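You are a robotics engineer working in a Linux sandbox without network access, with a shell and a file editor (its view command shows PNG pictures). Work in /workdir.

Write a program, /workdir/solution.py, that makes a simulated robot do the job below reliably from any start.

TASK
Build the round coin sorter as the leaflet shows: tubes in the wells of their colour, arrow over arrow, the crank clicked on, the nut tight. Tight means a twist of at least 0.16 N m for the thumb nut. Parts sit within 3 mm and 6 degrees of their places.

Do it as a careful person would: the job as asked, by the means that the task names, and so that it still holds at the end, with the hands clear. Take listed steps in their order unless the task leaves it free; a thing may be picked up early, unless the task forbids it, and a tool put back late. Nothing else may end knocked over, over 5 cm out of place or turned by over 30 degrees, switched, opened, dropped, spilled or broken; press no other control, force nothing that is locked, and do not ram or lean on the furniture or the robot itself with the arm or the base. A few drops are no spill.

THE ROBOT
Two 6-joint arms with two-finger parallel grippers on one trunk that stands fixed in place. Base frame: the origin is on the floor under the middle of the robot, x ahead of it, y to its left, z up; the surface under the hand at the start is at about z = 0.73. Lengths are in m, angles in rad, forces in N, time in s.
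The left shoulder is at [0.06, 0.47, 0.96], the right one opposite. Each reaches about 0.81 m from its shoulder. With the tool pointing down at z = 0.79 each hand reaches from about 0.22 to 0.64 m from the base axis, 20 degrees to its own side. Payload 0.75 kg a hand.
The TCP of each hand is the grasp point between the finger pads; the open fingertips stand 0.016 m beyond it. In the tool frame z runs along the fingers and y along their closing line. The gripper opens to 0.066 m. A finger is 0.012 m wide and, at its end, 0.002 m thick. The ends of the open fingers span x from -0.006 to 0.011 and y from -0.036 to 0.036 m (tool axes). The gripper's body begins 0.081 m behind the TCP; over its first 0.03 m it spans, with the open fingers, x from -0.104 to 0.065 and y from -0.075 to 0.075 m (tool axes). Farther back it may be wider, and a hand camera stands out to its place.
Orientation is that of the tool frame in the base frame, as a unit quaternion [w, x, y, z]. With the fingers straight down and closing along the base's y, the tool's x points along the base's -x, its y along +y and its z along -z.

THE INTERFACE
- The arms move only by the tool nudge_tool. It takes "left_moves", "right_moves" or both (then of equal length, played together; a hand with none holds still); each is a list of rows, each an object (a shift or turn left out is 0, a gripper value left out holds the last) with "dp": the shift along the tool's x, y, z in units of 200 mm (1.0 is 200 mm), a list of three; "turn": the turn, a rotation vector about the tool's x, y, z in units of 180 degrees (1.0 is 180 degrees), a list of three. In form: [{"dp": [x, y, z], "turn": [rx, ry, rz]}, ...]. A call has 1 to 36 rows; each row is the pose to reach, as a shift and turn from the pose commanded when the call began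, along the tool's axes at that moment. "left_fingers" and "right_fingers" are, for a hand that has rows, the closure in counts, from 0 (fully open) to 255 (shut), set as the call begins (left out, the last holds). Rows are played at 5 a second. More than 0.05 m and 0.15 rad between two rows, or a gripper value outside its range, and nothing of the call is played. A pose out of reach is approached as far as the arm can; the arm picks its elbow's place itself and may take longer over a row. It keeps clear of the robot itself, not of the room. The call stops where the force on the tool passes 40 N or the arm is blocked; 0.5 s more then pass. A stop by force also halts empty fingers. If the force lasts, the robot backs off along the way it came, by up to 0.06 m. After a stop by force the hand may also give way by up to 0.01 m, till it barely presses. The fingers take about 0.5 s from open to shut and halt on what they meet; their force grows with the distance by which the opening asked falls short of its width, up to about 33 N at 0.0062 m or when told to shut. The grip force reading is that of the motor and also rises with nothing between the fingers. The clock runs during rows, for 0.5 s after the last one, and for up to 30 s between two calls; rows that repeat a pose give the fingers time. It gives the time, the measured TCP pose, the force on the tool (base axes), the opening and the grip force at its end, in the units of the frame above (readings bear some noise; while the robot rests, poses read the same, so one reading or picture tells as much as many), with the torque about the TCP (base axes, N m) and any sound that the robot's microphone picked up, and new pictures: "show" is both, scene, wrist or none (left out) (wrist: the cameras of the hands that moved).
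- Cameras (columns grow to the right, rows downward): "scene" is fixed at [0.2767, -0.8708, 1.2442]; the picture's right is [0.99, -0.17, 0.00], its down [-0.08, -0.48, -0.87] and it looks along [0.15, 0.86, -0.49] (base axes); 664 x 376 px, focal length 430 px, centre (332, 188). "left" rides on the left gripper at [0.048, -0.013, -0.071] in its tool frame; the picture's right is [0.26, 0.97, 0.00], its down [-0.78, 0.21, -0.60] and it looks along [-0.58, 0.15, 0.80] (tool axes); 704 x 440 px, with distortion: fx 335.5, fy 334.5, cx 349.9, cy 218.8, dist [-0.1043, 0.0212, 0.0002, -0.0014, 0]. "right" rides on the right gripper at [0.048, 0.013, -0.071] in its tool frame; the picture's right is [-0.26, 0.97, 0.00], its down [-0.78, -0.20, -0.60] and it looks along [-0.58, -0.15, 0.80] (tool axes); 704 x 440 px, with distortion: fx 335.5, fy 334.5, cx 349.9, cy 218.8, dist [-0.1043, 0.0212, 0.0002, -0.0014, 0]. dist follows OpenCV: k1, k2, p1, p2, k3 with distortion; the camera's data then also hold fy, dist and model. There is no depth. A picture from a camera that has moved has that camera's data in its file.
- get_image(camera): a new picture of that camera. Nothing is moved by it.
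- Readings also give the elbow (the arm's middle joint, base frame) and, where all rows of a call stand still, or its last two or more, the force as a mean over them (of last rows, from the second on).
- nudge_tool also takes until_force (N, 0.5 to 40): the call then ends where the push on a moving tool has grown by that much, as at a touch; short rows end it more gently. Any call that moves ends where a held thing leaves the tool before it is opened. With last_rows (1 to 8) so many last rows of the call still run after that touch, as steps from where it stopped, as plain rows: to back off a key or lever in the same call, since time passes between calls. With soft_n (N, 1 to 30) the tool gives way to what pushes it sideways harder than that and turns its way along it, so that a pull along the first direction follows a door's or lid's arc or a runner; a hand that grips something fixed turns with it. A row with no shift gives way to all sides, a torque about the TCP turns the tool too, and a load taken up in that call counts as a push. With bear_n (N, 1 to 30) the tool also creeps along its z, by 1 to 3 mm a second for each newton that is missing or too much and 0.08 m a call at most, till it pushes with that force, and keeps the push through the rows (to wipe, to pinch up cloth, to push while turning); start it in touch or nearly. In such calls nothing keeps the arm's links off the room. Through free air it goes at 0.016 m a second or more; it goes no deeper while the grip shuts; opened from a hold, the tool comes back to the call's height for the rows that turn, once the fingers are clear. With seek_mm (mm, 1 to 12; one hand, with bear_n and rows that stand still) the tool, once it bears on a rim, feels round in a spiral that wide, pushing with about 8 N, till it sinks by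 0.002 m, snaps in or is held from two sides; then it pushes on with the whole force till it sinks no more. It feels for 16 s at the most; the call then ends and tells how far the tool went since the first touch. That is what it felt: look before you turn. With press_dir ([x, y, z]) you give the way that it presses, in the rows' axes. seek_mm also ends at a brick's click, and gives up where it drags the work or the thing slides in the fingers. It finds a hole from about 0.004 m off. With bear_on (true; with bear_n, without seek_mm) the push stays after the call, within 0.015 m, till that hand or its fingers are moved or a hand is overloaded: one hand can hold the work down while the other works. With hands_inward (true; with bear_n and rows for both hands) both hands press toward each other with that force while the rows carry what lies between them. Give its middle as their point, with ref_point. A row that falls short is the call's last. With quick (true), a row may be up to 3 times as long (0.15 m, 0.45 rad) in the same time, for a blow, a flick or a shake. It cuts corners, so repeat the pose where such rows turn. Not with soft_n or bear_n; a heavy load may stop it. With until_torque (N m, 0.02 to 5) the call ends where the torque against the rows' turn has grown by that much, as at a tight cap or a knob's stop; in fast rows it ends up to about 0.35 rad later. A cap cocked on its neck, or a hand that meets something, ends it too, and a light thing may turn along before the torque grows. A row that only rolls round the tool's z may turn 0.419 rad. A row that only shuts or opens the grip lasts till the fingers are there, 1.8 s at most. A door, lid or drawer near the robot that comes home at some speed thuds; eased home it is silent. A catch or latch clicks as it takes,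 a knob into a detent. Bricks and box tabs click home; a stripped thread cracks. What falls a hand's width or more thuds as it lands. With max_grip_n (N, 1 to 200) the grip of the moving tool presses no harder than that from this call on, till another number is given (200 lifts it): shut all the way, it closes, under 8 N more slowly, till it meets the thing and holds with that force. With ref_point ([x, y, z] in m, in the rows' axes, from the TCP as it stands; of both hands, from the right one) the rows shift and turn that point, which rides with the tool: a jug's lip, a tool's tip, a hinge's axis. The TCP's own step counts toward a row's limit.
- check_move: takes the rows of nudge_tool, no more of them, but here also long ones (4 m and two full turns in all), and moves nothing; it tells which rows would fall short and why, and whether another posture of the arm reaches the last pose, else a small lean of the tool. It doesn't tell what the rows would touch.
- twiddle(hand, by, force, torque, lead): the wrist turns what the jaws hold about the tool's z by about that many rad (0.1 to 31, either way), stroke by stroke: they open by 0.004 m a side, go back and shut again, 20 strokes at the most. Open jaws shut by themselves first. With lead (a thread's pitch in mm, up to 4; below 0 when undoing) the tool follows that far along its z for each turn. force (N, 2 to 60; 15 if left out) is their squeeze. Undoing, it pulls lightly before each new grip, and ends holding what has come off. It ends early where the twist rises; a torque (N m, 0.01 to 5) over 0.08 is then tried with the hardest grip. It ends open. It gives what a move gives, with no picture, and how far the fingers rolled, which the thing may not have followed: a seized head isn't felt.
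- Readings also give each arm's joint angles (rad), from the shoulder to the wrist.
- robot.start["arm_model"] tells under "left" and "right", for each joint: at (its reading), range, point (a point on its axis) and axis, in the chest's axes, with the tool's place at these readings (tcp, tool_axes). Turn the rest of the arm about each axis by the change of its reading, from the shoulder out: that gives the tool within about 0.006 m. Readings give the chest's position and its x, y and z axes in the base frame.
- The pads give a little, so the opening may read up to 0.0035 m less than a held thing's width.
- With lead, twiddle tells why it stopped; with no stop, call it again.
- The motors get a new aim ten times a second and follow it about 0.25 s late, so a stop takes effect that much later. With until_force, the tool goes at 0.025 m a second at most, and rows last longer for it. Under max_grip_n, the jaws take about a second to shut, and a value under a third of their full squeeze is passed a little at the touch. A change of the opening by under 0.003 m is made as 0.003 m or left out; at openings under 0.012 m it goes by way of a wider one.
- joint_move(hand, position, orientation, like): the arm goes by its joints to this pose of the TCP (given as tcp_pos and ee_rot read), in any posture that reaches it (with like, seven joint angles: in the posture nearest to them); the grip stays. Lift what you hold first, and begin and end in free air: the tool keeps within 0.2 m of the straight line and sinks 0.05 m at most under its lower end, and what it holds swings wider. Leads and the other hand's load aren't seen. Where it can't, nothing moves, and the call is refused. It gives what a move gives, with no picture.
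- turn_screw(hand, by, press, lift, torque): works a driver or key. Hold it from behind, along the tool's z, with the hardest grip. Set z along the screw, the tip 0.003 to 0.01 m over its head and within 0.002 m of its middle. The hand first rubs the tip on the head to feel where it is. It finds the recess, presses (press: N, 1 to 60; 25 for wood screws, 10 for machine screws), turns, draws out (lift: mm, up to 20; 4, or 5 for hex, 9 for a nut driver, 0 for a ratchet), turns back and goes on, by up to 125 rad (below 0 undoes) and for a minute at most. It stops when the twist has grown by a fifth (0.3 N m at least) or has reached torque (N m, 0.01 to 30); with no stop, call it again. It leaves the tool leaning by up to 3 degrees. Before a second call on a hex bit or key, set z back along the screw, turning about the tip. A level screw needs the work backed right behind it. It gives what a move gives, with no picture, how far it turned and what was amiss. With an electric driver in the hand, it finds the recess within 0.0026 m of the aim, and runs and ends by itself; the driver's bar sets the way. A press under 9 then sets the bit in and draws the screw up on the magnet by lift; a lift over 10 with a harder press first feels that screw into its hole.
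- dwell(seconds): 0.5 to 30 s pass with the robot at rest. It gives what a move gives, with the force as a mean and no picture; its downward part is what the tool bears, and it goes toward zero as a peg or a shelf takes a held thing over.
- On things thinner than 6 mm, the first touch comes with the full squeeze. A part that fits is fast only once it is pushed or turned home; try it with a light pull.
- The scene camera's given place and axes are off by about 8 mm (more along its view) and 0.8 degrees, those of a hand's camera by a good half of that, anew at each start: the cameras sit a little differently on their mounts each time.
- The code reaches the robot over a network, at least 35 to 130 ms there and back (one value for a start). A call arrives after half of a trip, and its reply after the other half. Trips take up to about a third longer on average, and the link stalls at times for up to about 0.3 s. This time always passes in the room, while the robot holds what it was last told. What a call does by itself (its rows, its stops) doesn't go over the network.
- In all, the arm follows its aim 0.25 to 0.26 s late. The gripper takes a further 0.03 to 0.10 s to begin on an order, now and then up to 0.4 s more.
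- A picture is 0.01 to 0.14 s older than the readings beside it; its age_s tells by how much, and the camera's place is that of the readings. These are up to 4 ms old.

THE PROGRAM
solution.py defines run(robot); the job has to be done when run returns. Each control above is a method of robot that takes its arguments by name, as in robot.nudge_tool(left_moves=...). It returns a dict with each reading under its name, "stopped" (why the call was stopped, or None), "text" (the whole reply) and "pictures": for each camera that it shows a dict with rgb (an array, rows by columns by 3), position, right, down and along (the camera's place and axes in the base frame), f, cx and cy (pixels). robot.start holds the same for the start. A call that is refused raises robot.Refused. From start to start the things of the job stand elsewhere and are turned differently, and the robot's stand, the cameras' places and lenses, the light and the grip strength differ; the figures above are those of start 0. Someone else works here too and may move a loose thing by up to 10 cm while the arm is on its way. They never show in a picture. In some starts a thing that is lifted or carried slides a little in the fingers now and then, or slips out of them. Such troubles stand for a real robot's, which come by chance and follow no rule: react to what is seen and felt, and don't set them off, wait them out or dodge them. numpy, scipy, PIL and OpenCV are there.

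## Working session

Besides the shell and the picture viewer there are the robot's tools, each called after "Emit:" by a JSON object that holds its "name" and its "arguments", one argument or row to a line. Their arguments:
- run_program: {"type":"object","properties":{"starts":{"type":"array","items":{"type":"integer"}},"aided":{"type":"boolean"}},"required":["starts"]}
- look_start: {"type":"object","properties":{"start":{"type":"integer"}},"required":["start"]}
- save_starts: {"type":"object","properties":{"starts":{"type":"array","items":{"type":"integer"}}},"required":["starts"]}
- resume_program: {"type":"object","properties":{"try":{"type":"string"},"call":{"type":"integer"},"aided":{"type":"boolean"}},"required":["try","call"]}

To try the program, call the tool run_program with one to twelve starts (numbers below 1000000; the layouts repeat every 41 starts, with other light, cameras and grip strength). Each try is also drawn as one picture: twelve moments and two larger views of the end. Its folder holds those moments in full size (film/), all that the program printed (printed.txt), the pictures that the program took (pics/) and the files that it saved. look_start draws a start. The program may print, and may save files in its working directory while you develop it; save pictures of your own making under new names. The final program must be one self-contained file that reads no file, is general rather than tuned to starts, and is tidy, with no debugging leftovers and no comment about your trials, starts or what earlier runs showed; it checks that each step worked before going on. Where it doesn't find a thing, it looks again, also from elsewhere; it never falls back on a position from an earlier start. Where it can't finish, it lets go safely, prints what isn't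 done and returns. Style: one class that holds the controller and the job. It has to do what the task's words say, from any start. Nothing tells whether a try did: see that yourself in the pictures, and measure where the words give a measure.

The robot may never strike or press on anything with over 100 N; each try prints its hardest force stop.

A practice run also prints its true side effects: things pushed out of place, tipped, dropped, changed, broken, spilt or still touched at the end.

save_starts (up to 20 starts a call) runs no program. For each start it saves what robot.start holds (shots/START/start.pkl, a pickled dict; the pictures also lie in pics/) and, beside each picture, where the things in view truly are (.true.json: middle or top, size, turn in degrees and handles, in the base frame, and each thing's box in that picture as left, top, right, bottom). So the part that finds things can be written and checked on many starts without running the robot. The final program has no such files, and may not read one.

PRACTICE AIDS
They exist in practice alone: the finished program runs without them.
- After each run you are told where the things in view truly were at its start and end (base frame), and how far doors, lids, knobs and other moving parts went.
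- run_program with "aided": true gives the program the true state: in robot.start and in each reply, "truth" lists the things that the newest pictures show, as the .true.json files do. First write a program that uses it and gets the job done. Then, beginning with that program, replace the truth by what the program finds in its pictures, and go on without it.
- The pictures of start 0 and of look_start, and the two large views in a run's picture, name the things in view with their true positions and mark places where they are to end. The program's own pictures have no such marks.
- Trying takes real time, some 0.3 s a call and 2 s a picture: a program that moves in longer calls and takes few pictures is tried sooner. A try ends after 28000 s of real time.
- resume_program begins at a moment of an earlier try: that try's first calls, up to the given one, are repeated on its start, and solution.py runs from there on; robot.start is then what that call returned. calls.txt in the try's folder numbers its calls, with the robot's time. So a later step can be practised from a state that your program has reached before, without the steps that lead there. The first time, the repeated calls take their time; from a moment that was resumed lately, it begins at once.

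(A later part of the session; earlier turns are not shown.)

```bash
cd /workdir && wc -l src/*.py && cat src/d_job.py
```

```text
  247 src/a_geom.py
  242 src/b_vision.py
  136 src/c_arm.py
  756 src/d_job.py
  118 src/dev.py
 1499 total


# ---------------------------------------------------------------- the controller and the job

BASE_TOP = 0.752              # defines the height of the program's own frame
TRAY_FLOOR = BASE_TOP - 18 * MM
PAD = np.array([1.5, 0, 10]) * MM          # the middle of a grip, in tool axes
WIDE_OPEN = 0.066
HOVER = 14 * MM               # how high over its mouth a part is aimed
PLUMB_REACH = 0.562           # how far out from the shoulder the hand can stand plumb on the nut
LOOSE = np.r_[5 * MM, 5 * MM, 1.5 * MM, 0.003, 0.003, 0.2]   # the play of a fit to a standing thing
SNUG = 0.12                   # N m: more than a nut that still runs free ever reads
TIGHT = 0.24                  # N m: what the nut needs, the wrist's own friction and a margin

# The hand's swing from its natural heading, its tilt and lean (degrees), the camera's distance.
FIRST_VIEWS = ((50, 0, 0, 0.24), (0, 28, 0, 0.22), (-50, 0, 0, 0.24), (0, 0, 0, 0.21))
CLOSE_VIEWS = ((15, 8, 18, 0.19), (70, 0, 0, 0.17), (0, 32, 0, 0.16), (-70, 0, 0, 0.17),
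               (-15, 8, -18, 0.19))
# Where to look for the base, and for parts (mirrored for the right arm).
BASE_AIMS = ((0.45, 0), (0.45, 0.13), (0.45, -0.13), (0.56, 0), (0.34, 0))
PART_AIMS = ((0.40, 0.26), (0.54, 0.26), (0.40, 0.42), (0.54, 0.42), (0.30, 0.34), (0.42, 0.12),
             (0.42, 0.56), (0.62, 0.34), (0.58, 0.12), (0.56, 0.56), (0.28, 0.14), (0.28, 0.52))


class Slipped(RuntimeError):
    """The held part has left the fingers."""


class CoinSorterBuilder:
    """Controls both arms and builds the sorter. A step that can't be done raises RuntimeError."""

    def __init__(self, robot):
        self.robot = robot
        self.arms = [make_arm(side, robot.start) for side in ('right', 'left')]
        self.poses = {}          # where each thing was last seen
        self.built = ['base']    # what belongs to the sorter so far
        self.base_views = []     # what the arms are calibrated from
        self.base_stand = 0      # counts the places where the base has stood
        self.stand = None        # where the sorter is to stand
        self.builder = self.arms[1]   # the arm by whose camera the sorter's pose is known
        self.sounds = []
        self.note(robot.start)

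    # ------------------------------------------------------------ moving

    def note(self, reading):
        self.reading = reading
        self.sounds.append(str(reading.get('heard')))
        for arm in self.arms:
            w, *xyz = reading[arm.side + '_ee_rot']
            pose = frame(reading[arm.side + '_tcp_pos'], Rotation.from_quat([*xyz, w]).as_matrix())
            angles = np.array(reading[arm.side + '_joint angles'])[JOINTS] * arm.sense
            arm.joints = solve_joints(arm, forward, pose, angles)
            arm.opening = reading[arm.side + '_opening']

    def tool(self, arm):
        return true_forward(arm, arm.joints)[0]

    def relax(self, arm):
        """Command what just bears the arm's weight: it stops pressing, and its command is known."""
        arm.command = arm.joints + lead(arm, arm.joints, np.zeros(6))
        pose = forward(arm, arm.command)[0]
        try:
            self.note(self.robot.joint_move(
                hand=arm.side, position=pose[:3, 3].tolist(),
                orientation=np.roll(Rotation.from_matrix(pose[:3, :3]).as_quat(), 1).tolist(),
                like=self.reading[arm.side + '_joint angles']))
        except self.robot.Refused:
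            arm.command = arm.joints

    def nudge(self, arm, steps, command, **options):
        """Play steps (shift and turn) that end at this joint command; tells whether all ran."""
        rows = [{'dp': (s[:3] / 0.2).tolist(), 'turn': (s[3:] / np.pi).tolist()} for s in steps]
        self.note(self.robot.nudge_tool(**{arm.side + '_moves': rows}, **options))
        arm.command = command
        lost = 'left the tool' in str(self.reading['stopped'])
        cut_short = self.reading['stopped'] or 'out of reach' in self.reading['text']
        if cut_short:
            self.relax(arm)
        if arm.held and (lost or arm.opening < SHAPES[arm.held].width / 4):
            name, arm.held = arm.held, None
            self.poses[name] = upright((*self.tool(arm)[:2, 3], TRAY_FLOOR))
            raise Slipped(f'the {name} slipped out of the fingers')
        return not cut_short

    def play(self, arm, commands, opening=None):
        """Pass through a list of joint commands; tells whether the arm got to the last."""
        rows, ahead, fingers = [arm.command], list(commands)[::-1], {}
        if opening is not None:
            fingers[arm.side + '_fingers'] = round(float(np.clip(1 - opening / WIDE_OPEN, 0, 1)) * 255)
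        while ahead:
            step = step_between(forward(arm, rows[-1])[0], forward(arm, ahead[-1])[0])
            if np.linalg.norm(step[:3]) > 0.047 or np.linalg.norm(step[3:]) > 0.14:
                ahead.append((rows[-1] + ahead[-1]) / 2)
            else:
                rows.append(ahead.pop())
        for first in range(1, len(rows), 36):
            chunk, origin = rows[first:first + 36], inverse(forward(arm, arm.command)[0])
            steps = [step_between(np.eye(4), origin @ forward(arm, row)[0]) for row in chunk]
            if not self.nudge(arm, steps, chunk[-1], **fingers):
                return False
        return True

    def roll(self, arm, angle, pace, **options):
        """Turn the wrist's last joint alone to this angle, by `pace` a row."""
        whole = angle - arm.command[5]
        angles = np.linspace(0, whole, int(abs(whole) / pace) + 2)
        steps = [np.r_[np.zeros(5), a] for a in [*angles[1:], whole]]
        return self.nudge(arm, steps, np.r_[arm.command[:5], angle], **options)

    def follow(self, arm, path, free=True, opening=None):
        """Follow a joint path with leading commands; in free air, learn what lead it takes."""
        path, commands = np.vstack([arm.joints, path]), []
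        for i, joints in enumerate(path):
            ahead = path[min(i + 3, len(path) - 1)] - path[max(i - 1, 0)]
            arm.direction = np.where(np.abs(ahead) > 0.002, np.sign(ahead), arm.direction)
            commands.append(joints + lead(arm, joints, arm.direction))
        done = self.play(arm, commands + commands[-1:], opening)
        if done and free and np.abs(path[-1] - arm.joints).max() > 0.04:
            self.relax(arm)
            return False
        if done and free:
            miss = 0.25 * np.clip(path[-1] - arm.joints, -0.008, 0.008)
            arm.friction += [miss * (arm.direction > 0), miss * (arm.direction < 0)]
        return done

    def glide(self, arm, goals, speed, free=True, opening=None):
        """Take the tool along straight lines through the goal poses."""
        start, joints, path = self.tool(arm), arm.joints, []
        for goal in goals:
            step = step_between(start, goal)
            count = int(max(np.linalg.norm(step[:3]) / (0.2 * speed),
                            np.linalg.norm(step[3:]) / 0.1)) + 1
            shares = np.arange(1, count + 1) / count
            for share in shares - 0.1 * np.sin(2 * np.pi * shares):
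                pose = within_reach(arm, moved(start, step * share))
                joints = solve_joints(arm, true_forward, pose, joints)
                path.append(joints)
            # Where the short way round would wind the wrist past its stop, it goes the long way.
            for joints, share in zip(path[-count:], shares * (wrap(joints[5]) - joints[5])):
                joints[5] += share
            start = goal
        return self.follow(arm, path, free, opening)

    def fly(self, arm, goal, opening=None):
        """Go to the goal by way of a height at which hand and load clear everything."""
        hang = 20 * MM + (SHAPES[arm.held].grips[0][0][2] if arm.held else 0)
        tops = [pose[2, 3] + form.height for form, pose in self.things(without=[arm.held])]
        height = max([TRAY_FLOOR + 0.092, *tops]) + hang + 12 * MM
        for _ in range(2):
            route = [raised(pose, height - pose[2, 3]) for pose in (self.tool(arm), goal)
                     if pose[2, 3] < height]
            if self.glide(arm, route + [goal], 0.16, opening=opening):
                return
        raise RuntimeError(f'the {arm.side} arm was stopped on its way')

    def park(self, arm):
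        spot = arm.shoulder * [1, 0.85, 0] + [0.27, 0, 1.0]
        if np.linalg.norm(self.tool(arm)[:3, 3] - spot) > 0.04:
            axes = pointing_down(heading(arm, spot), 0)
            self.fly(arm, frame(spot, axes), None if arm.held else WIDE_OPEN)

    def travel(self, arm, goal, opening=None):
        """Get the other arm out of the way and go to the goal."""
        self.park(self.arms[arm is self.arms[0]])
        self.fly(arm, goal, opening)

    def miss(self, arm, goal, point):
        """The shift that would bring the tool's `point` to where the goal has it, and the turn."""
        tool = self.tool(arm)
        return np.r_[carry(goal, point) - carry(tool, point), step_between(tool, goal)[3:]]

    def settle(self, arm, goal, point, tolerance):
        """Correct the command until the tool's `point` is over where the goal has it."""
        for _ in range(8):
            miss = self.miss(arm, goal, point)
            if np.linalg.norm(miss[:2]) > 4 * MM or np.linalg.norm(miss[3:5]) > 1.5 * DEG:
                self.glide(arm, [goal], 0.04)
            elif np.linalg.norm(miss[:2]) > tolerance or abs(miss[5]) > 0.45 * DEG:
                self.play(arm, [arm.command + 0.8 * wrist_step(arm, point, miss[[0, 1, 5]])] * 2)
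            else:
                break

    def about_to_sink(self, arm):
        """The arm's command, with the shoulder's friction taken up for a move downward."""
        return arm.command + (arm.joints + lead(arm, arm.joints, SINKING) - arm.command) * SINKING

    def lower(self, arm, goal, point, stride, steer=True):
        """Go down by strides until the tool's `point` is as low as the goal has it, or is held up.

        With `steer`, the wrist keeps it over its place on the way. Returns the height that lacks.
        """
        command, miss = self.about_to_sink(arm), self.miss(arm, goal, point)
        commanded = -miss[2]
        while -miss[2] > 1.2 * MM and -miss[2] - commanded < 6 * MM:
            depth = min(-miss[2], stride)
            below = within_reach(arm, raised(true_forward(arm, command)[0], -depth), limit=0.594)
            command = (solve_joints(arm, true_forward, below, command)
                       + steer * 0.8 * wrist_step(arm, point, miss[[0, 1, 5]]))
            going = self.play(arm, [*np.linspace(arm.command, command, int(depth / (4 * MM)) + 2)[1:],
                                    command])
            miss, commanded = self.miss(arm, goal, point), commanded - depth
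            if not going:
                break
        return -miss[2]

    def sway_down(self, arm, point, depth):
        """Take the tool's `point` down slowly and in small circles, so that it finds a close fit.

        Only the shoulder goes down: the other joints would push aside what lands on the rim.
        """
        start, whole = self.about_to_sink(arm), -SINKING * depth / point_jacobian(arm, point)[2, 1]
        commands = []
        for share in np.linspace(0, 1, 35)[1:]:
            x, y = polar(2.5 * MM * min(10 * share, 1, 10 - 10 * share), 6 * 360 * share)
            commands.append(start + share * whole + wrist_step(arm, point, [x, y, 0]))
        self.play(arm, commands + commands[-1:])

    def is_borne(self, arm):
        """Press down lightly; tells whether something holds the tool up."""
        before, resting = self.tool(arm)[2, 3], self.about_to_sink(arm)
        self.play(arm, [resting - SINKING * 9 * MM / point_jacobian(arm, PAD)[2, 1]] * 3)
        sunk = before - self.tool(arm)[2, 3]
        self.relax(arm)
        return sunk < 5 * MM

    def set_fingers(self, arm, opening):
        self.play(arm, [arm.command] * 3, opening)

    def nearer_arm(self, point):
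        """The free arm that has the shorter way to the point."""
        return min(self.arms, key=lambda arm: (bool(arm.held), np.linalg.norm(point - arm.shoulder)))

    # ------------------------------------------------------------ looking

    def things(self, names=None, without=()):
        return [(SHAPES[name], self.poses[name]) for name in (self.poses if names is None else names)
                if name not in without]

    def look(self, arm):
        picture = self.robot.get_image(camera=arm.side)['pictures'][arm.side]
        joints = solve_joints(arm, forward, camera_pose(picture) @ inverse(arm.mount), arm.joints)
        view = make_view(picture, true_forward(arm, joints)[0], true_mount(arm), arm.opening,
                         arm.gains, 4 if arm.calibrated else 14)
        view.arm, view.joints = arm, joints
        return view

    def look_at(self, arm, target, distance, swing=0, tilt=0, lean=0):
        """Go where the camera has the target between the open fingers, and take a picture."""
        axes = pointing_down(heading(arm, target) + swing * DEG, tilt * DEG, lean * DEG)
        eye = arm.mount[:3, 3]
        sight = np.array([10, 0, 16]) * MM - eye
        pose = frame(target - axes @ (eye + distance * sight / np.linalg.norm(sight)), axes)
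        self.travel(arm, within_reach(arm, pose, np.asarray(target)), WIDE_OPEN)
        return self.look(arm)

    def spot(self, view, name, centre, radius, any_yaw=False):
        """The pose of the named loose part if it shows within `radius` of the centre."""
        form = SHAPES[name]
        others = self.things(without=[name, *self.built[1:]] if name in PARTS[-6:] else [name])
        yaws = np.arange(-30, 31, 5) * DEG + (yaw_of(self.poses[name]) if name in self.poses else 0)
        if any_yaw:
            yaws = np.arange(-0.5, 0.5, 7.5 * DEG / max(form.period, 1)) * form.period
        for found in sightings(view, form, centre, radius, yaws, LOOSE,
                               count=6 if name in PILLARS else 3):
            position = found.pose[:3, 3]
            rivals = [Record(painted=form.painted, colour=SHAPES[tube].colour)
                      for tube in TUBES if name in TUBES and 0 < abs(SHAPES[tube].width - form.width) < 5 * MM]
            if (found.share > 0.62 and found.seen > 35 + 65 * (found.whole < 0.45) and found.colour > 0.35
                    and -7 * MM < position[2] - centre[2] < 4 * MM
                    and all(colour_match(view, r, found.pose[None]) < found.colour for r in rivals)
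                    and all(np.linalg.norm(position - p[:3, 3]) > 15 * MM for _, p in others)):
                return upright(position, yaw_of(found.pose) if form.period else 0)
        return None

    def survey(self, arm, names):
        """Look over the arm's side of the table until the named parts are found."""
< truncated lines 285-459 >
...    return np.linalg.norm(found.pose[:2, 3] - base[:2, 3])
        raise RuntimeError('the sorter was not found')

    def working_spot(self):
        """Where on the free table between the parts both arms reach the base, one of them plumb."""
        base, shoulder = self.poses['base'][:3, 3], self.arms[1].shoulder
        discs = np.array([[*carry(pose, [*solid.centre, 0])[:2], solid.radius]
                          for form, pose in self.things(without=['base']) for solid in form.solids])
        x = min(base[0], (discs[:, 0] - discs[:, 2]).min() + 0.095)
        on_left = discs[:, 1] > base[1]
        most = max(base[1], (discs[:, 1] - discs[:, 2])[on_left].min(initial=1) - 0.13)
        least = min(base[1], (discs[:, 1] + discs[:, 2])[~on_left].max(initial=-1) + 0.125)
        plumb = shoulder[1] - np.sqrt(PLUMB_REACH ** 2 - (x - shoulder[0]) ** 2)
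        y = max(plumb, 0.015) if most > min(plumb, -least) else -plumb
        return upright((x, np.clip(y, least, most), BASE_TOP))

    def pull_sorter(self, tolerance):
        """Slide the sorter to the working spot: by the web between two wells, or by a tube."""
        handle = [name for name in self.built if name == 'base' or name in TUBES][-1]
        for _ in range(0 if 'gauge plate' in self.built else 5):
            base, pose = self.poses['base'], self.poses[handle]
            if np.linalg.norm(self.stand[:2, 3] - base[:2, 3]) < tolerance:
                return
            arm = self.nearer_arm(base[:3, 3])
            if self.check_sorter(self.look_at(arm, base[:3, 3], 0.22), pose[:3, 3]):
                pose = self.poses[handle]
                goal = self.stand @ inverse(self.poses['base']) @ pose
                grip = self.plan_grip(arm, handle, goal)
                self.travel(arm, raised(pose @ grip, 0.04))
                if self.grasp(arm, handle, pose @ grip):
                    self.drag(arm, goal @ grip)
                    shift = self.tool(arm) @ inverse(pose @ grip)
                    self.shift_sorter(upright((*shift[:2, 3], 0), yaw_of(shift)))
                self.release(arm, handle)
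            self.find_sorter()

    def drag(self, arm, goal):
        """Slide what the arm grips over the table, making up for the lag that its friction brings."""
        start, lag = self.tool(arm), np.zeros(6)
        for share in (0.25, 0.5, 0.75, 1, 1):
            target = moved(start, share * step_between(start, goal))
            self.glide(arm, [moved(target, lag)], 0.04, free=False)
            lag[:2] = np.clip(lag + step_between(self.tool(arm), target), -0.025, 0.025)[:2]
        self.relax(arm)

    # ------------------------------------------------------------ assembling

    def check_grip(self, view):
        """Measure how the held part sits in the fingers."""
        arm, form = view.arm, SHAPES[view.arm.held]
        local = Record(**{**vars(view), 'camera': inverse(view.tool) @ view.camera})
        sorter = placed(self.things(self.built), inverse(view.tool))
        spread = np.r_[3 * MM, 1 * MM, 3 * MM, 2 * DEG, 5 * DEG, 3 * DEG]

        def fit_from(grip):
            return fit(local, [(form, grip)], spread, sorter, (10, 7, 5, 3, 2, 2), PAD)

        found = fit_from(arm.grip)
        if found.share < 0.8:
            slides = np.array([frame(PAD + np.array([x, 0, z]) * MM, turn([0, pitch * DEG, 0]))
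                               for pitch in range(-24, 25, 3) for x in range(-8, 9) for z in range(-14, 15)])
            guesses = best_poses(local, [(form, np.eye(4))], slides @ frame(-PAD) @ arm.grip,
                                 0.8 * MM, 4, sorter)
            best = max(map(fit_from, guesses), key=lambda f: f.share, default=found)
            found = best if best.share > found.share + 0.1 else found
        if found.share > 0.55:
            arm.grip = found.pose
        return found

    def pick(self, arm, name):
        """Look at the part from close by, take it and lift it."""
        form, pose = SHAPES[name], self.poses[name]
        tool = pose @ self.plan_grip(arm, name, self.seat_of(name))
        self.travel(arm, tool @ frame(UP * -(0.035 + form.height - form.grips[0][0][2])), WIDE_OPEN)
        view = self.look(arm)
        if np.linalg.norm(pose[:2, 3] - self.seat_of(name)[:2, 3]) < 10 * MM:
            # The part is in its place already, but may sit high or askew there.
            found = fit(view, [(form, pose)], np.r_[[3 * MM] * 3, [2 * DEG] * 3], self.things(self.built),
                        (10, 7, 5, 3, 2, 2))
            pose = found.pose if found.share > 0.45 else None
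        else:
            pose = self.spot(view, name, pose[:3, 3], 12 * MM)
        if pose is None:
            self.search(name)
            return False
        self.poses[name] = pose
        if not self.grasp(arm, name, pose @ self.plan_grip(arm, name, self.seat_of(name))):
            self.release(arm, name)
            return False
        arm.held, arm.grip = name, inverse(self.tool(arm)) @ pose
        self.glide(arm, [raised(self.tool(arm), 20 * MM)], 0.03, free=False)
        return True

    def set_down(self, arm, pose):
        """Steer the held part down into this pose from just above; returns the height that lacks."""
        entry, foot, goal = SHAPES[arm.held].entry, arm.grip[:3, 3], pose @ inverse(arm.grip)
        above = raised(goal, entry + 1.5 * MM)
        if arm.held in TUBES:
            sinking = point_jacobian(arm, foot)[:3] @ SINKING
            above = frame(sinking / sinking[2] * 3 * MM) @ raised(goal, entry)
        self.settle(arm, raised(goal, entry + HOVER), foot, 3 * MM)
        self.lower(arm, above, foot, 4 * MM)
        self.settle(arm, above, foot, 0.9 * MM)
        if arm.held in TUBES:
            self.sway_down(arm, foot, 6.5 * MM - self.miss(arm, above, foot)[2])
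        return self.lower(arm, goal, foot, 5 * MM, steer=False)

    def insert(self, arm, name):
        """Bring the held part over its place, aim it by the camera and lower it home."""
        form, hidden = SHAPES[name], False

        def hovering():
            return raised(self.seat_of(name), form.entry + HOVER) @ inverse(arm.grip)

        def sorter_is_there():
            view = self.look(arm)
            self.check_grip(view)
            mouth = self.seat_of(name)[:3, 3] + UP * form.entry
            return self.check_sorter(view, mouth, [(form, view.tool @ arm.grip)])

        for attempt in range(10):
            self.travel(arm, hovering())
            if not sorter_is_there() and not hidden:
                hidden = self.find_sorter() < 4 * MM
                if stretch(arm, hovering()) > REACH:
                    self.pull_sorter(12 * MM)
                continue
            home = self.set_down(arm, self.seat_of(name)) < min(3.5 + 0.7 * attempt, 7) * MM
            if home and (sorter_is_there() or self.is_borne(arm)):
                self.poses[name] = self.tool(arm) @ arm.grip
                return
            hidden = False
            self.glide(arm, [hovering()], 0.03, free=False)
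        raise RuntimeError(f'the {name} does not go into its place')

    def click_on(self, arm):
        """Push the held crank straight down, harder and harder; tells whether it snapped on."""
        give = true_forward(arm, arm.joints)[1][2] / STIFFNESS
        resting, before = arm.joints + lead(arm, arm.joints, SINKING), len(self.sounds)
        snapped = False
        for force in np.arange(8, 34, 3):
            played = self.play(arm, [resting - give * force] * 3)
            snapped = any('snap' in sound or 'click' in sound for sound in self.sounds[before:])
            if snapped or not played:
                break
        self.play(arm, [resting] * 2)
        return snapped

    def tighten(self, arm):
        """Turn the held nut on by small steps and return the twist that it takes.

        Only a few steps follow once it resists: the fingers would wring themselves off it.
        """
        twists = [0, 0]
        while (arm.command[5] < ROLL_LIMIT and min(twists[-2:]) < TIGHT and len(twists) < 16
               and sum(twist > SNUG for twist in twists) < 4):
            self.roll(arm, arm.command[5] + 0.04, 0.1)
            twists.append(self.reading[arm.side + '_wrist_torque'][2])
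        return min(twists[-2:])

    def grip_nut(self, arm):
        """Wind the wrist back and take the nut, plumb over the spindle; tells whether it is held."""
        form = SHAPES['thumb nut']
        self.roll(arm, -ROLL_LIMIT, 0.4)
        tool, spot = self.tool(arm), carry(self.seat_of('thumb nut'), [0, 0, 11 * MM])
        plumb = within_reach(arm, frame(spot, pointing_down(np.arctan2(-tool[0, 1], tool[1, 1]), 0)))
        if abs(tool[2, 3] - spot[2]) > 2.5 * MM:
            self.glide(arm, [plumb], 0.03)
        self.settle(arm, plumb, PAD * UP, 1.2 * MM)
        self.set_fingers(arm, 0)
        return abs(arm.opening - form.width) < 4 * MM

    def screw_on(self):
        """Run the nut down with the wrist, stroke by stroke; tells whether it is then tight."""
        form, twist = SHAPES['thumb nut'], 0
        spot = self.seat_of('thumb nut')[:3, 3]
        arm = self.nearer_arm(spot)
        if not self.check_sorter(self.look_at(arm, spot, 0.16), spot):
            self.find_sorter()
            return False
        spot = self.seat_of('thumb nut')[:3, 3] + UP * 45 * MM
        self.travel(arm, frame(spot, pointing_down(heading(arm, spot), 0)), form.width + form.slack)
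        for _ in range(12):
            if twist >= TIGHT or not self.grip_nut(arm):
                break
            if twist > SNUG or not self.roll(arm, ROLL_LIMIT - 0.4, 0.2, until_torque=0.1):
                twist = self.tighten(arm)
            self.set_fingers(arm, form.width + form.slack)
        self.release(arm, 'thumb nut')
        self.builder = arm
        return twist >= TIGHT

    def inspect(self, arm, name, depth=0.0):
        """Tell by looking whether the part sits in its place; None if it isn't seen there at all."""
        form, verdict = SHAPES[name], None
        spread = np.r_[1 * MM, 1 * MM, 2 * MM, 1 * DEG, 1 * DEG, 5 * DEG]
        for swing in (0, 50, -50):
            top = carry(self.seat_of(name), UP * form.height)
            view = self.look_at(arm, top, 0.21, swing, tilt=8)
            if not self.check_sorter(view, top, [(form, self.seat_of(name))]):
                self.poses[name] = self.seat_of(name)
                self.find_sorter([name])
                continue
            place, sorter = raised(self.seat_of(name), -depth), self.things(self.built, [name])
            guesses = [raised(place, height) @ upright((0, 0, 0), yaw * DEG)
                       for height in np.arange(0, form.entry + 4 * MM, 4 * MM)
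                       for yaw in ((0, 10, 20) if name == 'thumb nut' else (0,))]
            fits = [fit(view, [(form, guess)], spread, sorter) for guess in guesses]
            for found in fits:
                found.seated = np.linalg.norm(found.pose[:3, 3] - place[:3, 3]) < 2.6 * MM
            found = max(fits, key=lambda f: f.share + 0.08 * f.seated)
            if found.share > 0.5:
                self.poses[name], verdict = found.pose, found.seated
            if verdict:
                break
        return verdict

    def take_over(self, arm, name):
        """Let the arm see the sorter from where it will hold the part, which may hide it then."""
        mouth = raised(self.seat_of(name), SHAPES[name].entry)
        self.travel(arm, raised(mouth, 30 * MM) @ self.plan_grip(arm, name, self.seat_of(name)))
        if self.check_sorter(self.look(arm), mouth[:3, 3]):
            self.builder = arm
        else:
            self.find_sorter()

    def fit_part(self, name):
        """One attempt to take the part and put it in; tells whether it then sits in its place."""
        self.pull_sorter(30 * MM)
        arm = self.nearer_arm(self.poses[name][:3, 3])
        if arm is not self.builder:
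            self.take_over(arm, name)
        if not self.pick(arm, name):
            return False
        self.insert(arm, name)
        clicked = name == 'crank' and self.click_on(arm)
        self.release(arm, name)
        seated = self.inspect(arm, name)
        # A crank that has clicked and a nut on its thread would lift what is under them: they stay.
        return {'crank': clicked, 'thumb nut': seated is not None}.get(name, seated)

    def mount(self, name):
        for arm in self.arms[::-1]:
            self.survey(arm, [name])
        for _ in range(5 if name in self.poses else 0):
            try:
                if self.fit_part(name):
                    self.built.append(name)
                    return
            except Slipped:
                self.search(name)
        raise RuntimeError(f'the {name} could not be put in')

    def prepare(self):
        right, left = self.arms
        for arm in self.arms:
            self.relax(arm)
        for arm in self.arms:
            self.calibrate(arm, FIRST_VIEWS)
        self.survey(left, [*TUBES, *PILLARS, 'coin wheel'])
        self.survey(right, ['gauge plate', 'hopper ring', 'crank', 'collar', 'thumb nut'])
        pillars = sorted((self.poses.pop(name) for name in PILLARS if name in self.poses),
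                         key=lambda pose: np.linalg.norm(pose[:3, 3] - left.shoulder))
        self.poses.update(zip(PILLARS, pillars))
        self.stand = self.working_spot()
        self.pull_sorter(12 * MM)
        self.base_stand += 1
        for arm in self.arms:
            self.calibrate(arm, CLOSE_VIEWS)

    def build(self):
        self.prepare()
        for name in PARTS:
            self.mount(name)
        if not any(self.screw_on() for _ in range(3)):
            raise RuntimeError('the thumb nut did not come tight')
        if not self.inspect(self.builder, 'thumb nut', THREAD):
            raise RuntimeError('the thumb nut is tight, but was not seen down on the collar')

    def withdraw(self, arm):
        """Put back what the arm still holds, let go, and take the hand clear."""
        name = arm.held
        if name:
            self.travel(arm, raised(self.poses[name], SHAPES[name].entry + HOVER) @ inverse(arm.grip))
            self.set_down(arm, self.poses[name])
            self.release(arm, name)
        self.park(arm)

    def run(self):
        try:
            self.build()
        except (RuntimeError, self.robot.Refused) as error:
            missing = [name for name in PARTS if name not in self.built]
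            print(f'Not done: {error}. Parts not in place: {", ".join(missing) or "none"}.')
        else:
            print('The coin sorter is built and its nut is tight.')
        for arm in sorted(self.arms, key=lambda arm: not arm.held):
            try:
                self.withdraw(arm)
            except (RuntimeError, self.robot.Refused) as error:
                print(f'The {arm.side} hand is not clear: {error}.')


def run(robot):
    CoinSorterBuilder(robot).run()
```

```bash
cd /workdir && sed -n 280,465p src/d_job.py
```

```text
                return
            aim = np.array([x, y * np.sign(arm.shoulder[1]), TRAY_FLOOR])
            view = self.look_at(arm, aim, 0.33)
            for name in names:
                if name not in self.poses:
                    pose = self.spot(view, name, aim, 0.21)
                    if pose is not None:
                        self.poses[name] = pose

    def search(self, name):
        """Look for a part that is not where it was: first near there, then all over the table."""
        last = self.poses.pop(name)[:2, 3]
        aims = [(x, y * side) for x, y in PART_AIMS for side in (-1, 1)]
        for aim in [last, *sorted(aims, key=lambda aim: np.linalg.norm(aim - last))]:
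            aim = np.r_[aim, TRAY_FLOOR]
            arm = self.nearer_arm(aim)
            pose = self.spot(self.look_at(arm, aim, 0.3), name, aim, 0.13, any_yaw=True)
            if pose is not None:
                self.poses[name] = pose
                return
        raise RuntimeError(f'the {name} was not found')

    # ------------------------------------------------------------ calibration

    def sight_base(self, view, centre, radius, yaws):
        """Find the bare base in a view whose camera pose is only roughly known, and keep it."""
        spread = np.r_[[0.02] * 3, 0.08, 0.08, 0.2]
        for height in (0, 0.02, -0.02):
            for found in sightings(view, SHAPES['base'], centre + UP * height, radius, yaws, spread):
                if found.share > 0.4:
                    found = fit(view, [(SHAPES['base'], found.pose)], spread)
                if found.share > 0.7 and found.seen > 250:
                    self.base_views.append(Record(arm=view.arm, joints=view.joints, stand=self.base_stand,
                                                  base=inverse(view.camera) @ found.pose))
                    return found.pose
        return None

    def solve_calibration(self):
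        """Find the arms' errors that make all views of the base agree; returns the worst misfit."""
        stands = sorted({view.stand for view in self.base_views})

        def seen_base(view, calibration):
            return (true_forward(view.arm, view.joints, calibration)[0]
                    @ true_mount(view.arm, calibration) @ view.base)

        def misfits(x):
            rows = []
            for view in self.base_views:
                bx, by, yaw = x[38:].reshape(-1, 3)[stands.index(view.stand)]
                seen = seen_base(view, x[:19] if view.arm is self.arms[0] else x[19:38])
                rows.append(step_between(upright((bx, by, BASE_TOP), yaw), seen))
            return np.array(rows) / np.r_[[0.2 * MM] * 3, [0.06 * DEG] * 3]

        guess = [arm.calibration for arm in self.arms]
        for stand in stands:
            view = next(view for view in self.base_views if view.stand == stand)
            pose = seen_base(view, view.arm.calibration)
            guess.append([*pose[:2, 3], yaw_of(pose)])
        x = least_squares(lambda x: np.r_[misfits(x).ravel(), x[:38] / np.tile(CALIBRATION_SPREAD, 2)],
                          np.concatenate(guess), method='lm', x_scale=0.01).x
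        self.arms[0].calibration, self.arms[1].calibration = x[:19], x[19:38]
        self.poses['base'] = upright((*x[-3:-1], BASE_TOP), x[-1])
        return np.abs(misfits(x)).max()

    def find_base(self, arm):
        known = [self.poses['base'][:2, 3]] if 'base' in self.poses else []
        for yaws in (np.arange(-30, 31, 5), np.arange(-180, 180, 5)):
            for aim in [*known, *BASE_AIMS]:
                aim = np.r_[aim, BASE_TOP]
                view = self.look_at(arm, aim, 0.3, tilt=5)
                pose = self.sight_base(view, aim, 0.15, yaws * DEG)
                if pose is not None:
                    grey = np.median(sample(view.image, pixels(view, carry(
                        inverse(view.camera) @ pose, SHAPES['base'].painted))), axis=0)
                    gains = arm.gains * SHAPES['base'].colour / grey
                    arm.gains = gains / gains.mean()
                    return
        raise RuntimeError('the base was not found')

    def calibrate(self, arm, views):
        """Look at the base from several sides and calibrate the arm from that."""
        self.find_base(arm)
        for swing, tilt, lean, distance in views:
            if self.solve_calibration() > 6:
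                self.base_stand += 1
                self.base_views[-1].stand = self.base_stand
                self.solve_calibration()
            base = self.poses['base']
            view = self.look_at(arm, base[:3, 3], distance, swing, tilt, lean)
            yaws = yaw_of(base) + np.arange(-8, 9, 2) * DEG
            if self.sight_base(view, base[:3, 3], 0.035, yaws) is None:
                self.base_stand += 1
                self.find_base(arm)
        self.solve_calibration()
        arm.calibrated = True

    # ------------------------------------------------------------ gripping

    def plan_grip(self, arm, name, goal):
        """The tool's pose in the part's axes that best suits both where it is and its goal."""
        form = SHAPES[name]
        options = [(frame(point, pointing_down(yaw, tilt * DEG)) @ frame(-PAD), yaw, tilt)
                   for point, yaw in form.grips for tilt in range(0, 41, 4)]
        grips = np.array([option[0] for option in options])
        cost = np.array([float(option[2]) for option in options])
        for pose, play in ((self.poses[name], 12 * MM), (goal, 4 * MM)):
            tools = pose @ grips
            swing = [wrap(yaw_of(pose) + yaw - heading(arm, pose[:3, 3])) for _, yaw, _ in options]
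            cost += 5 * np.square(swing) + 1000 * (np.abs(swing) > 130 * DEG)
            excess = np.array([stretch(arm, raised(tool, 20 * MM)) for tool in tools]) - REACH
            cost += 10 * np.maximum(excess / MM + 4, 0)
            points = (hand_points(form.width + play) @ tools[:, :3, :3].transpose(0, 2, 1)
                      + tools[:, None, :3, 3])
            near = [(f, at) for f, at in self.things(without=[name])
                    if np.linalg.norm(at[:2, 3] - pose[:2, 3]) < 0.2]
            gap = clearance(points, near) / MM
            cost += 2 * np.maximum(4 - gap, 0) + 12 * np.maximum(1 - gap, 0)
        return grips[cost.argmin()]

    def grasp(self, arm, name, tool):
        """Come down on the part with the tool at this pose and shut the fingers on it."""
        form = SHAPES[name]
        above = max(self.poses[name][2, 3] + form.solids[0].high - carry(tool, PAD)[2], 0) + 16 * MM
        self.glide(arm, [raised(tool, above)], 0.08, opening=min(form.width + 12 * MM, WIDE_OPEN))
        self.settle(arm, raised(tool, above), PAD, 1.5 * MM)
        if self.lower(arm, tool, PAD, 15 * MM) > 4 * MM:
            return False
        self.settle(arm, tool, PAD, 1 * MM)
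        self.set_fingers(arm, 0)
        return abs(arm.opening - form.width) < 5 * MM

    def release(self, arm, name):
        """Open the fingers a little and draw them up off the part."""
        arm.held = None
        self.set_fingers(arm, SHAPES[name].width + SHAPES[name].slack)
        self.glide(arm, [raised(self.tool(arm), 35 * MM)], 0.05)

    # ------------------------------------------------------------ the sorter's stand

    def seat_of(self, name):
        anchor = 'gauge plate' if 'gauge plate' in self.built else 'base'
        return self.poses[anchor] @ inverse(SHAPES[anchor].seat) @ SHAPES[name].seat

    def shift_sorter(self, shift):
        for name in self.built:
            self.poses[name] = shift @ self.poses[name]

    def check_sorter(self, view, pivot, others=()):
        """Bring the sorter's pose up to date, most exactly at the pivot; tells whether it is there."""
        spread = np.r_[2 * MM, 2 * MM, 0.7 * MM, 0.002, 0.002, 0.02]
        covered = TUBES if len(self.built) > len(TUBES) + len(PILLARS) else ()
        for reaches in ((6, 4, 3, 2, 2), (14, 10, 7, 5, 3, 2, 2)):
            found = fit(view, self.things(self.built, covered), spread, [*others, *self.things(covered)],
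                        reaches, pivot)
            if found.share > 0.45:
                break
        if found.seen > 60 and found.share > 0.45:
            self.shift_sorter(upright(pivot + found.step[:3], found.step[5]) @ frame(-pivot))
        return found.share > 0.38

    def find_sorter(self, newest=()):
        """Look for the sorter with a free arm; returns how far it is from where it was."""
        base = self.poses['base']
        riders = placed(self.things([*self.built[1:], *newest]), inverse(base))
        yaws = yaw_of(base) + np.arange(-40, 41, 5) * DEG
        for aim in [base[:2, 3], *BASE_AIMS]:
            aim = np.r_[aim, BASE_TOP]
            arm = self.nearer_arm(aim)
            view = self.look_at(arm, aim, 0.33)
            for found in sightings(view, SHAPES['base'], aim, 0.13, yaws, LOOSE, riders):
                if found.share > 0.42 and found.seen > 150:
                    self.shift_sorter(upright(found.pose[:3, 3], yaw_of(found.pose)) @ inverse(base))
                    return np.linalg.norm(found.pose[:2, 3] - base[:2, 3])
        raise RuntimeError('the sorter was not found')

    def working_spot(self):
        """Where on the free table between the parts both arms reach the base, one of them plumb."""
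        base, shoulder = self.poses['base'][:3, 3], self.arms[1].shoulder
        discs = np.array([[*carry(pose, [*solid.centre, 0])[:2], solid.radius]
                          for form, pose in self.things(without=['base']) for solid in form.solids])
        x = min(base[0], (discs[:, 0] - discs[:, 2]).min() + 0.095)
        on_left = discs[:, 1] > base[1]
        most = max(base[1], (discs[:, 1] - discs[:, 2])[on_left].min(initial=1) - 0.13)
        least = min(base[1], (discs[:, 1] + discs[:, 2])[~on_left].max(initial=-1) + 0.125)
        plumb = shoulder[1] - np.sqrt(PLUMB_REACH ** 2 - (x - shoulder[0]) ** 2)
        y = max(plumb, 0.015) if most > min(plumb, -least) else -plumb
```

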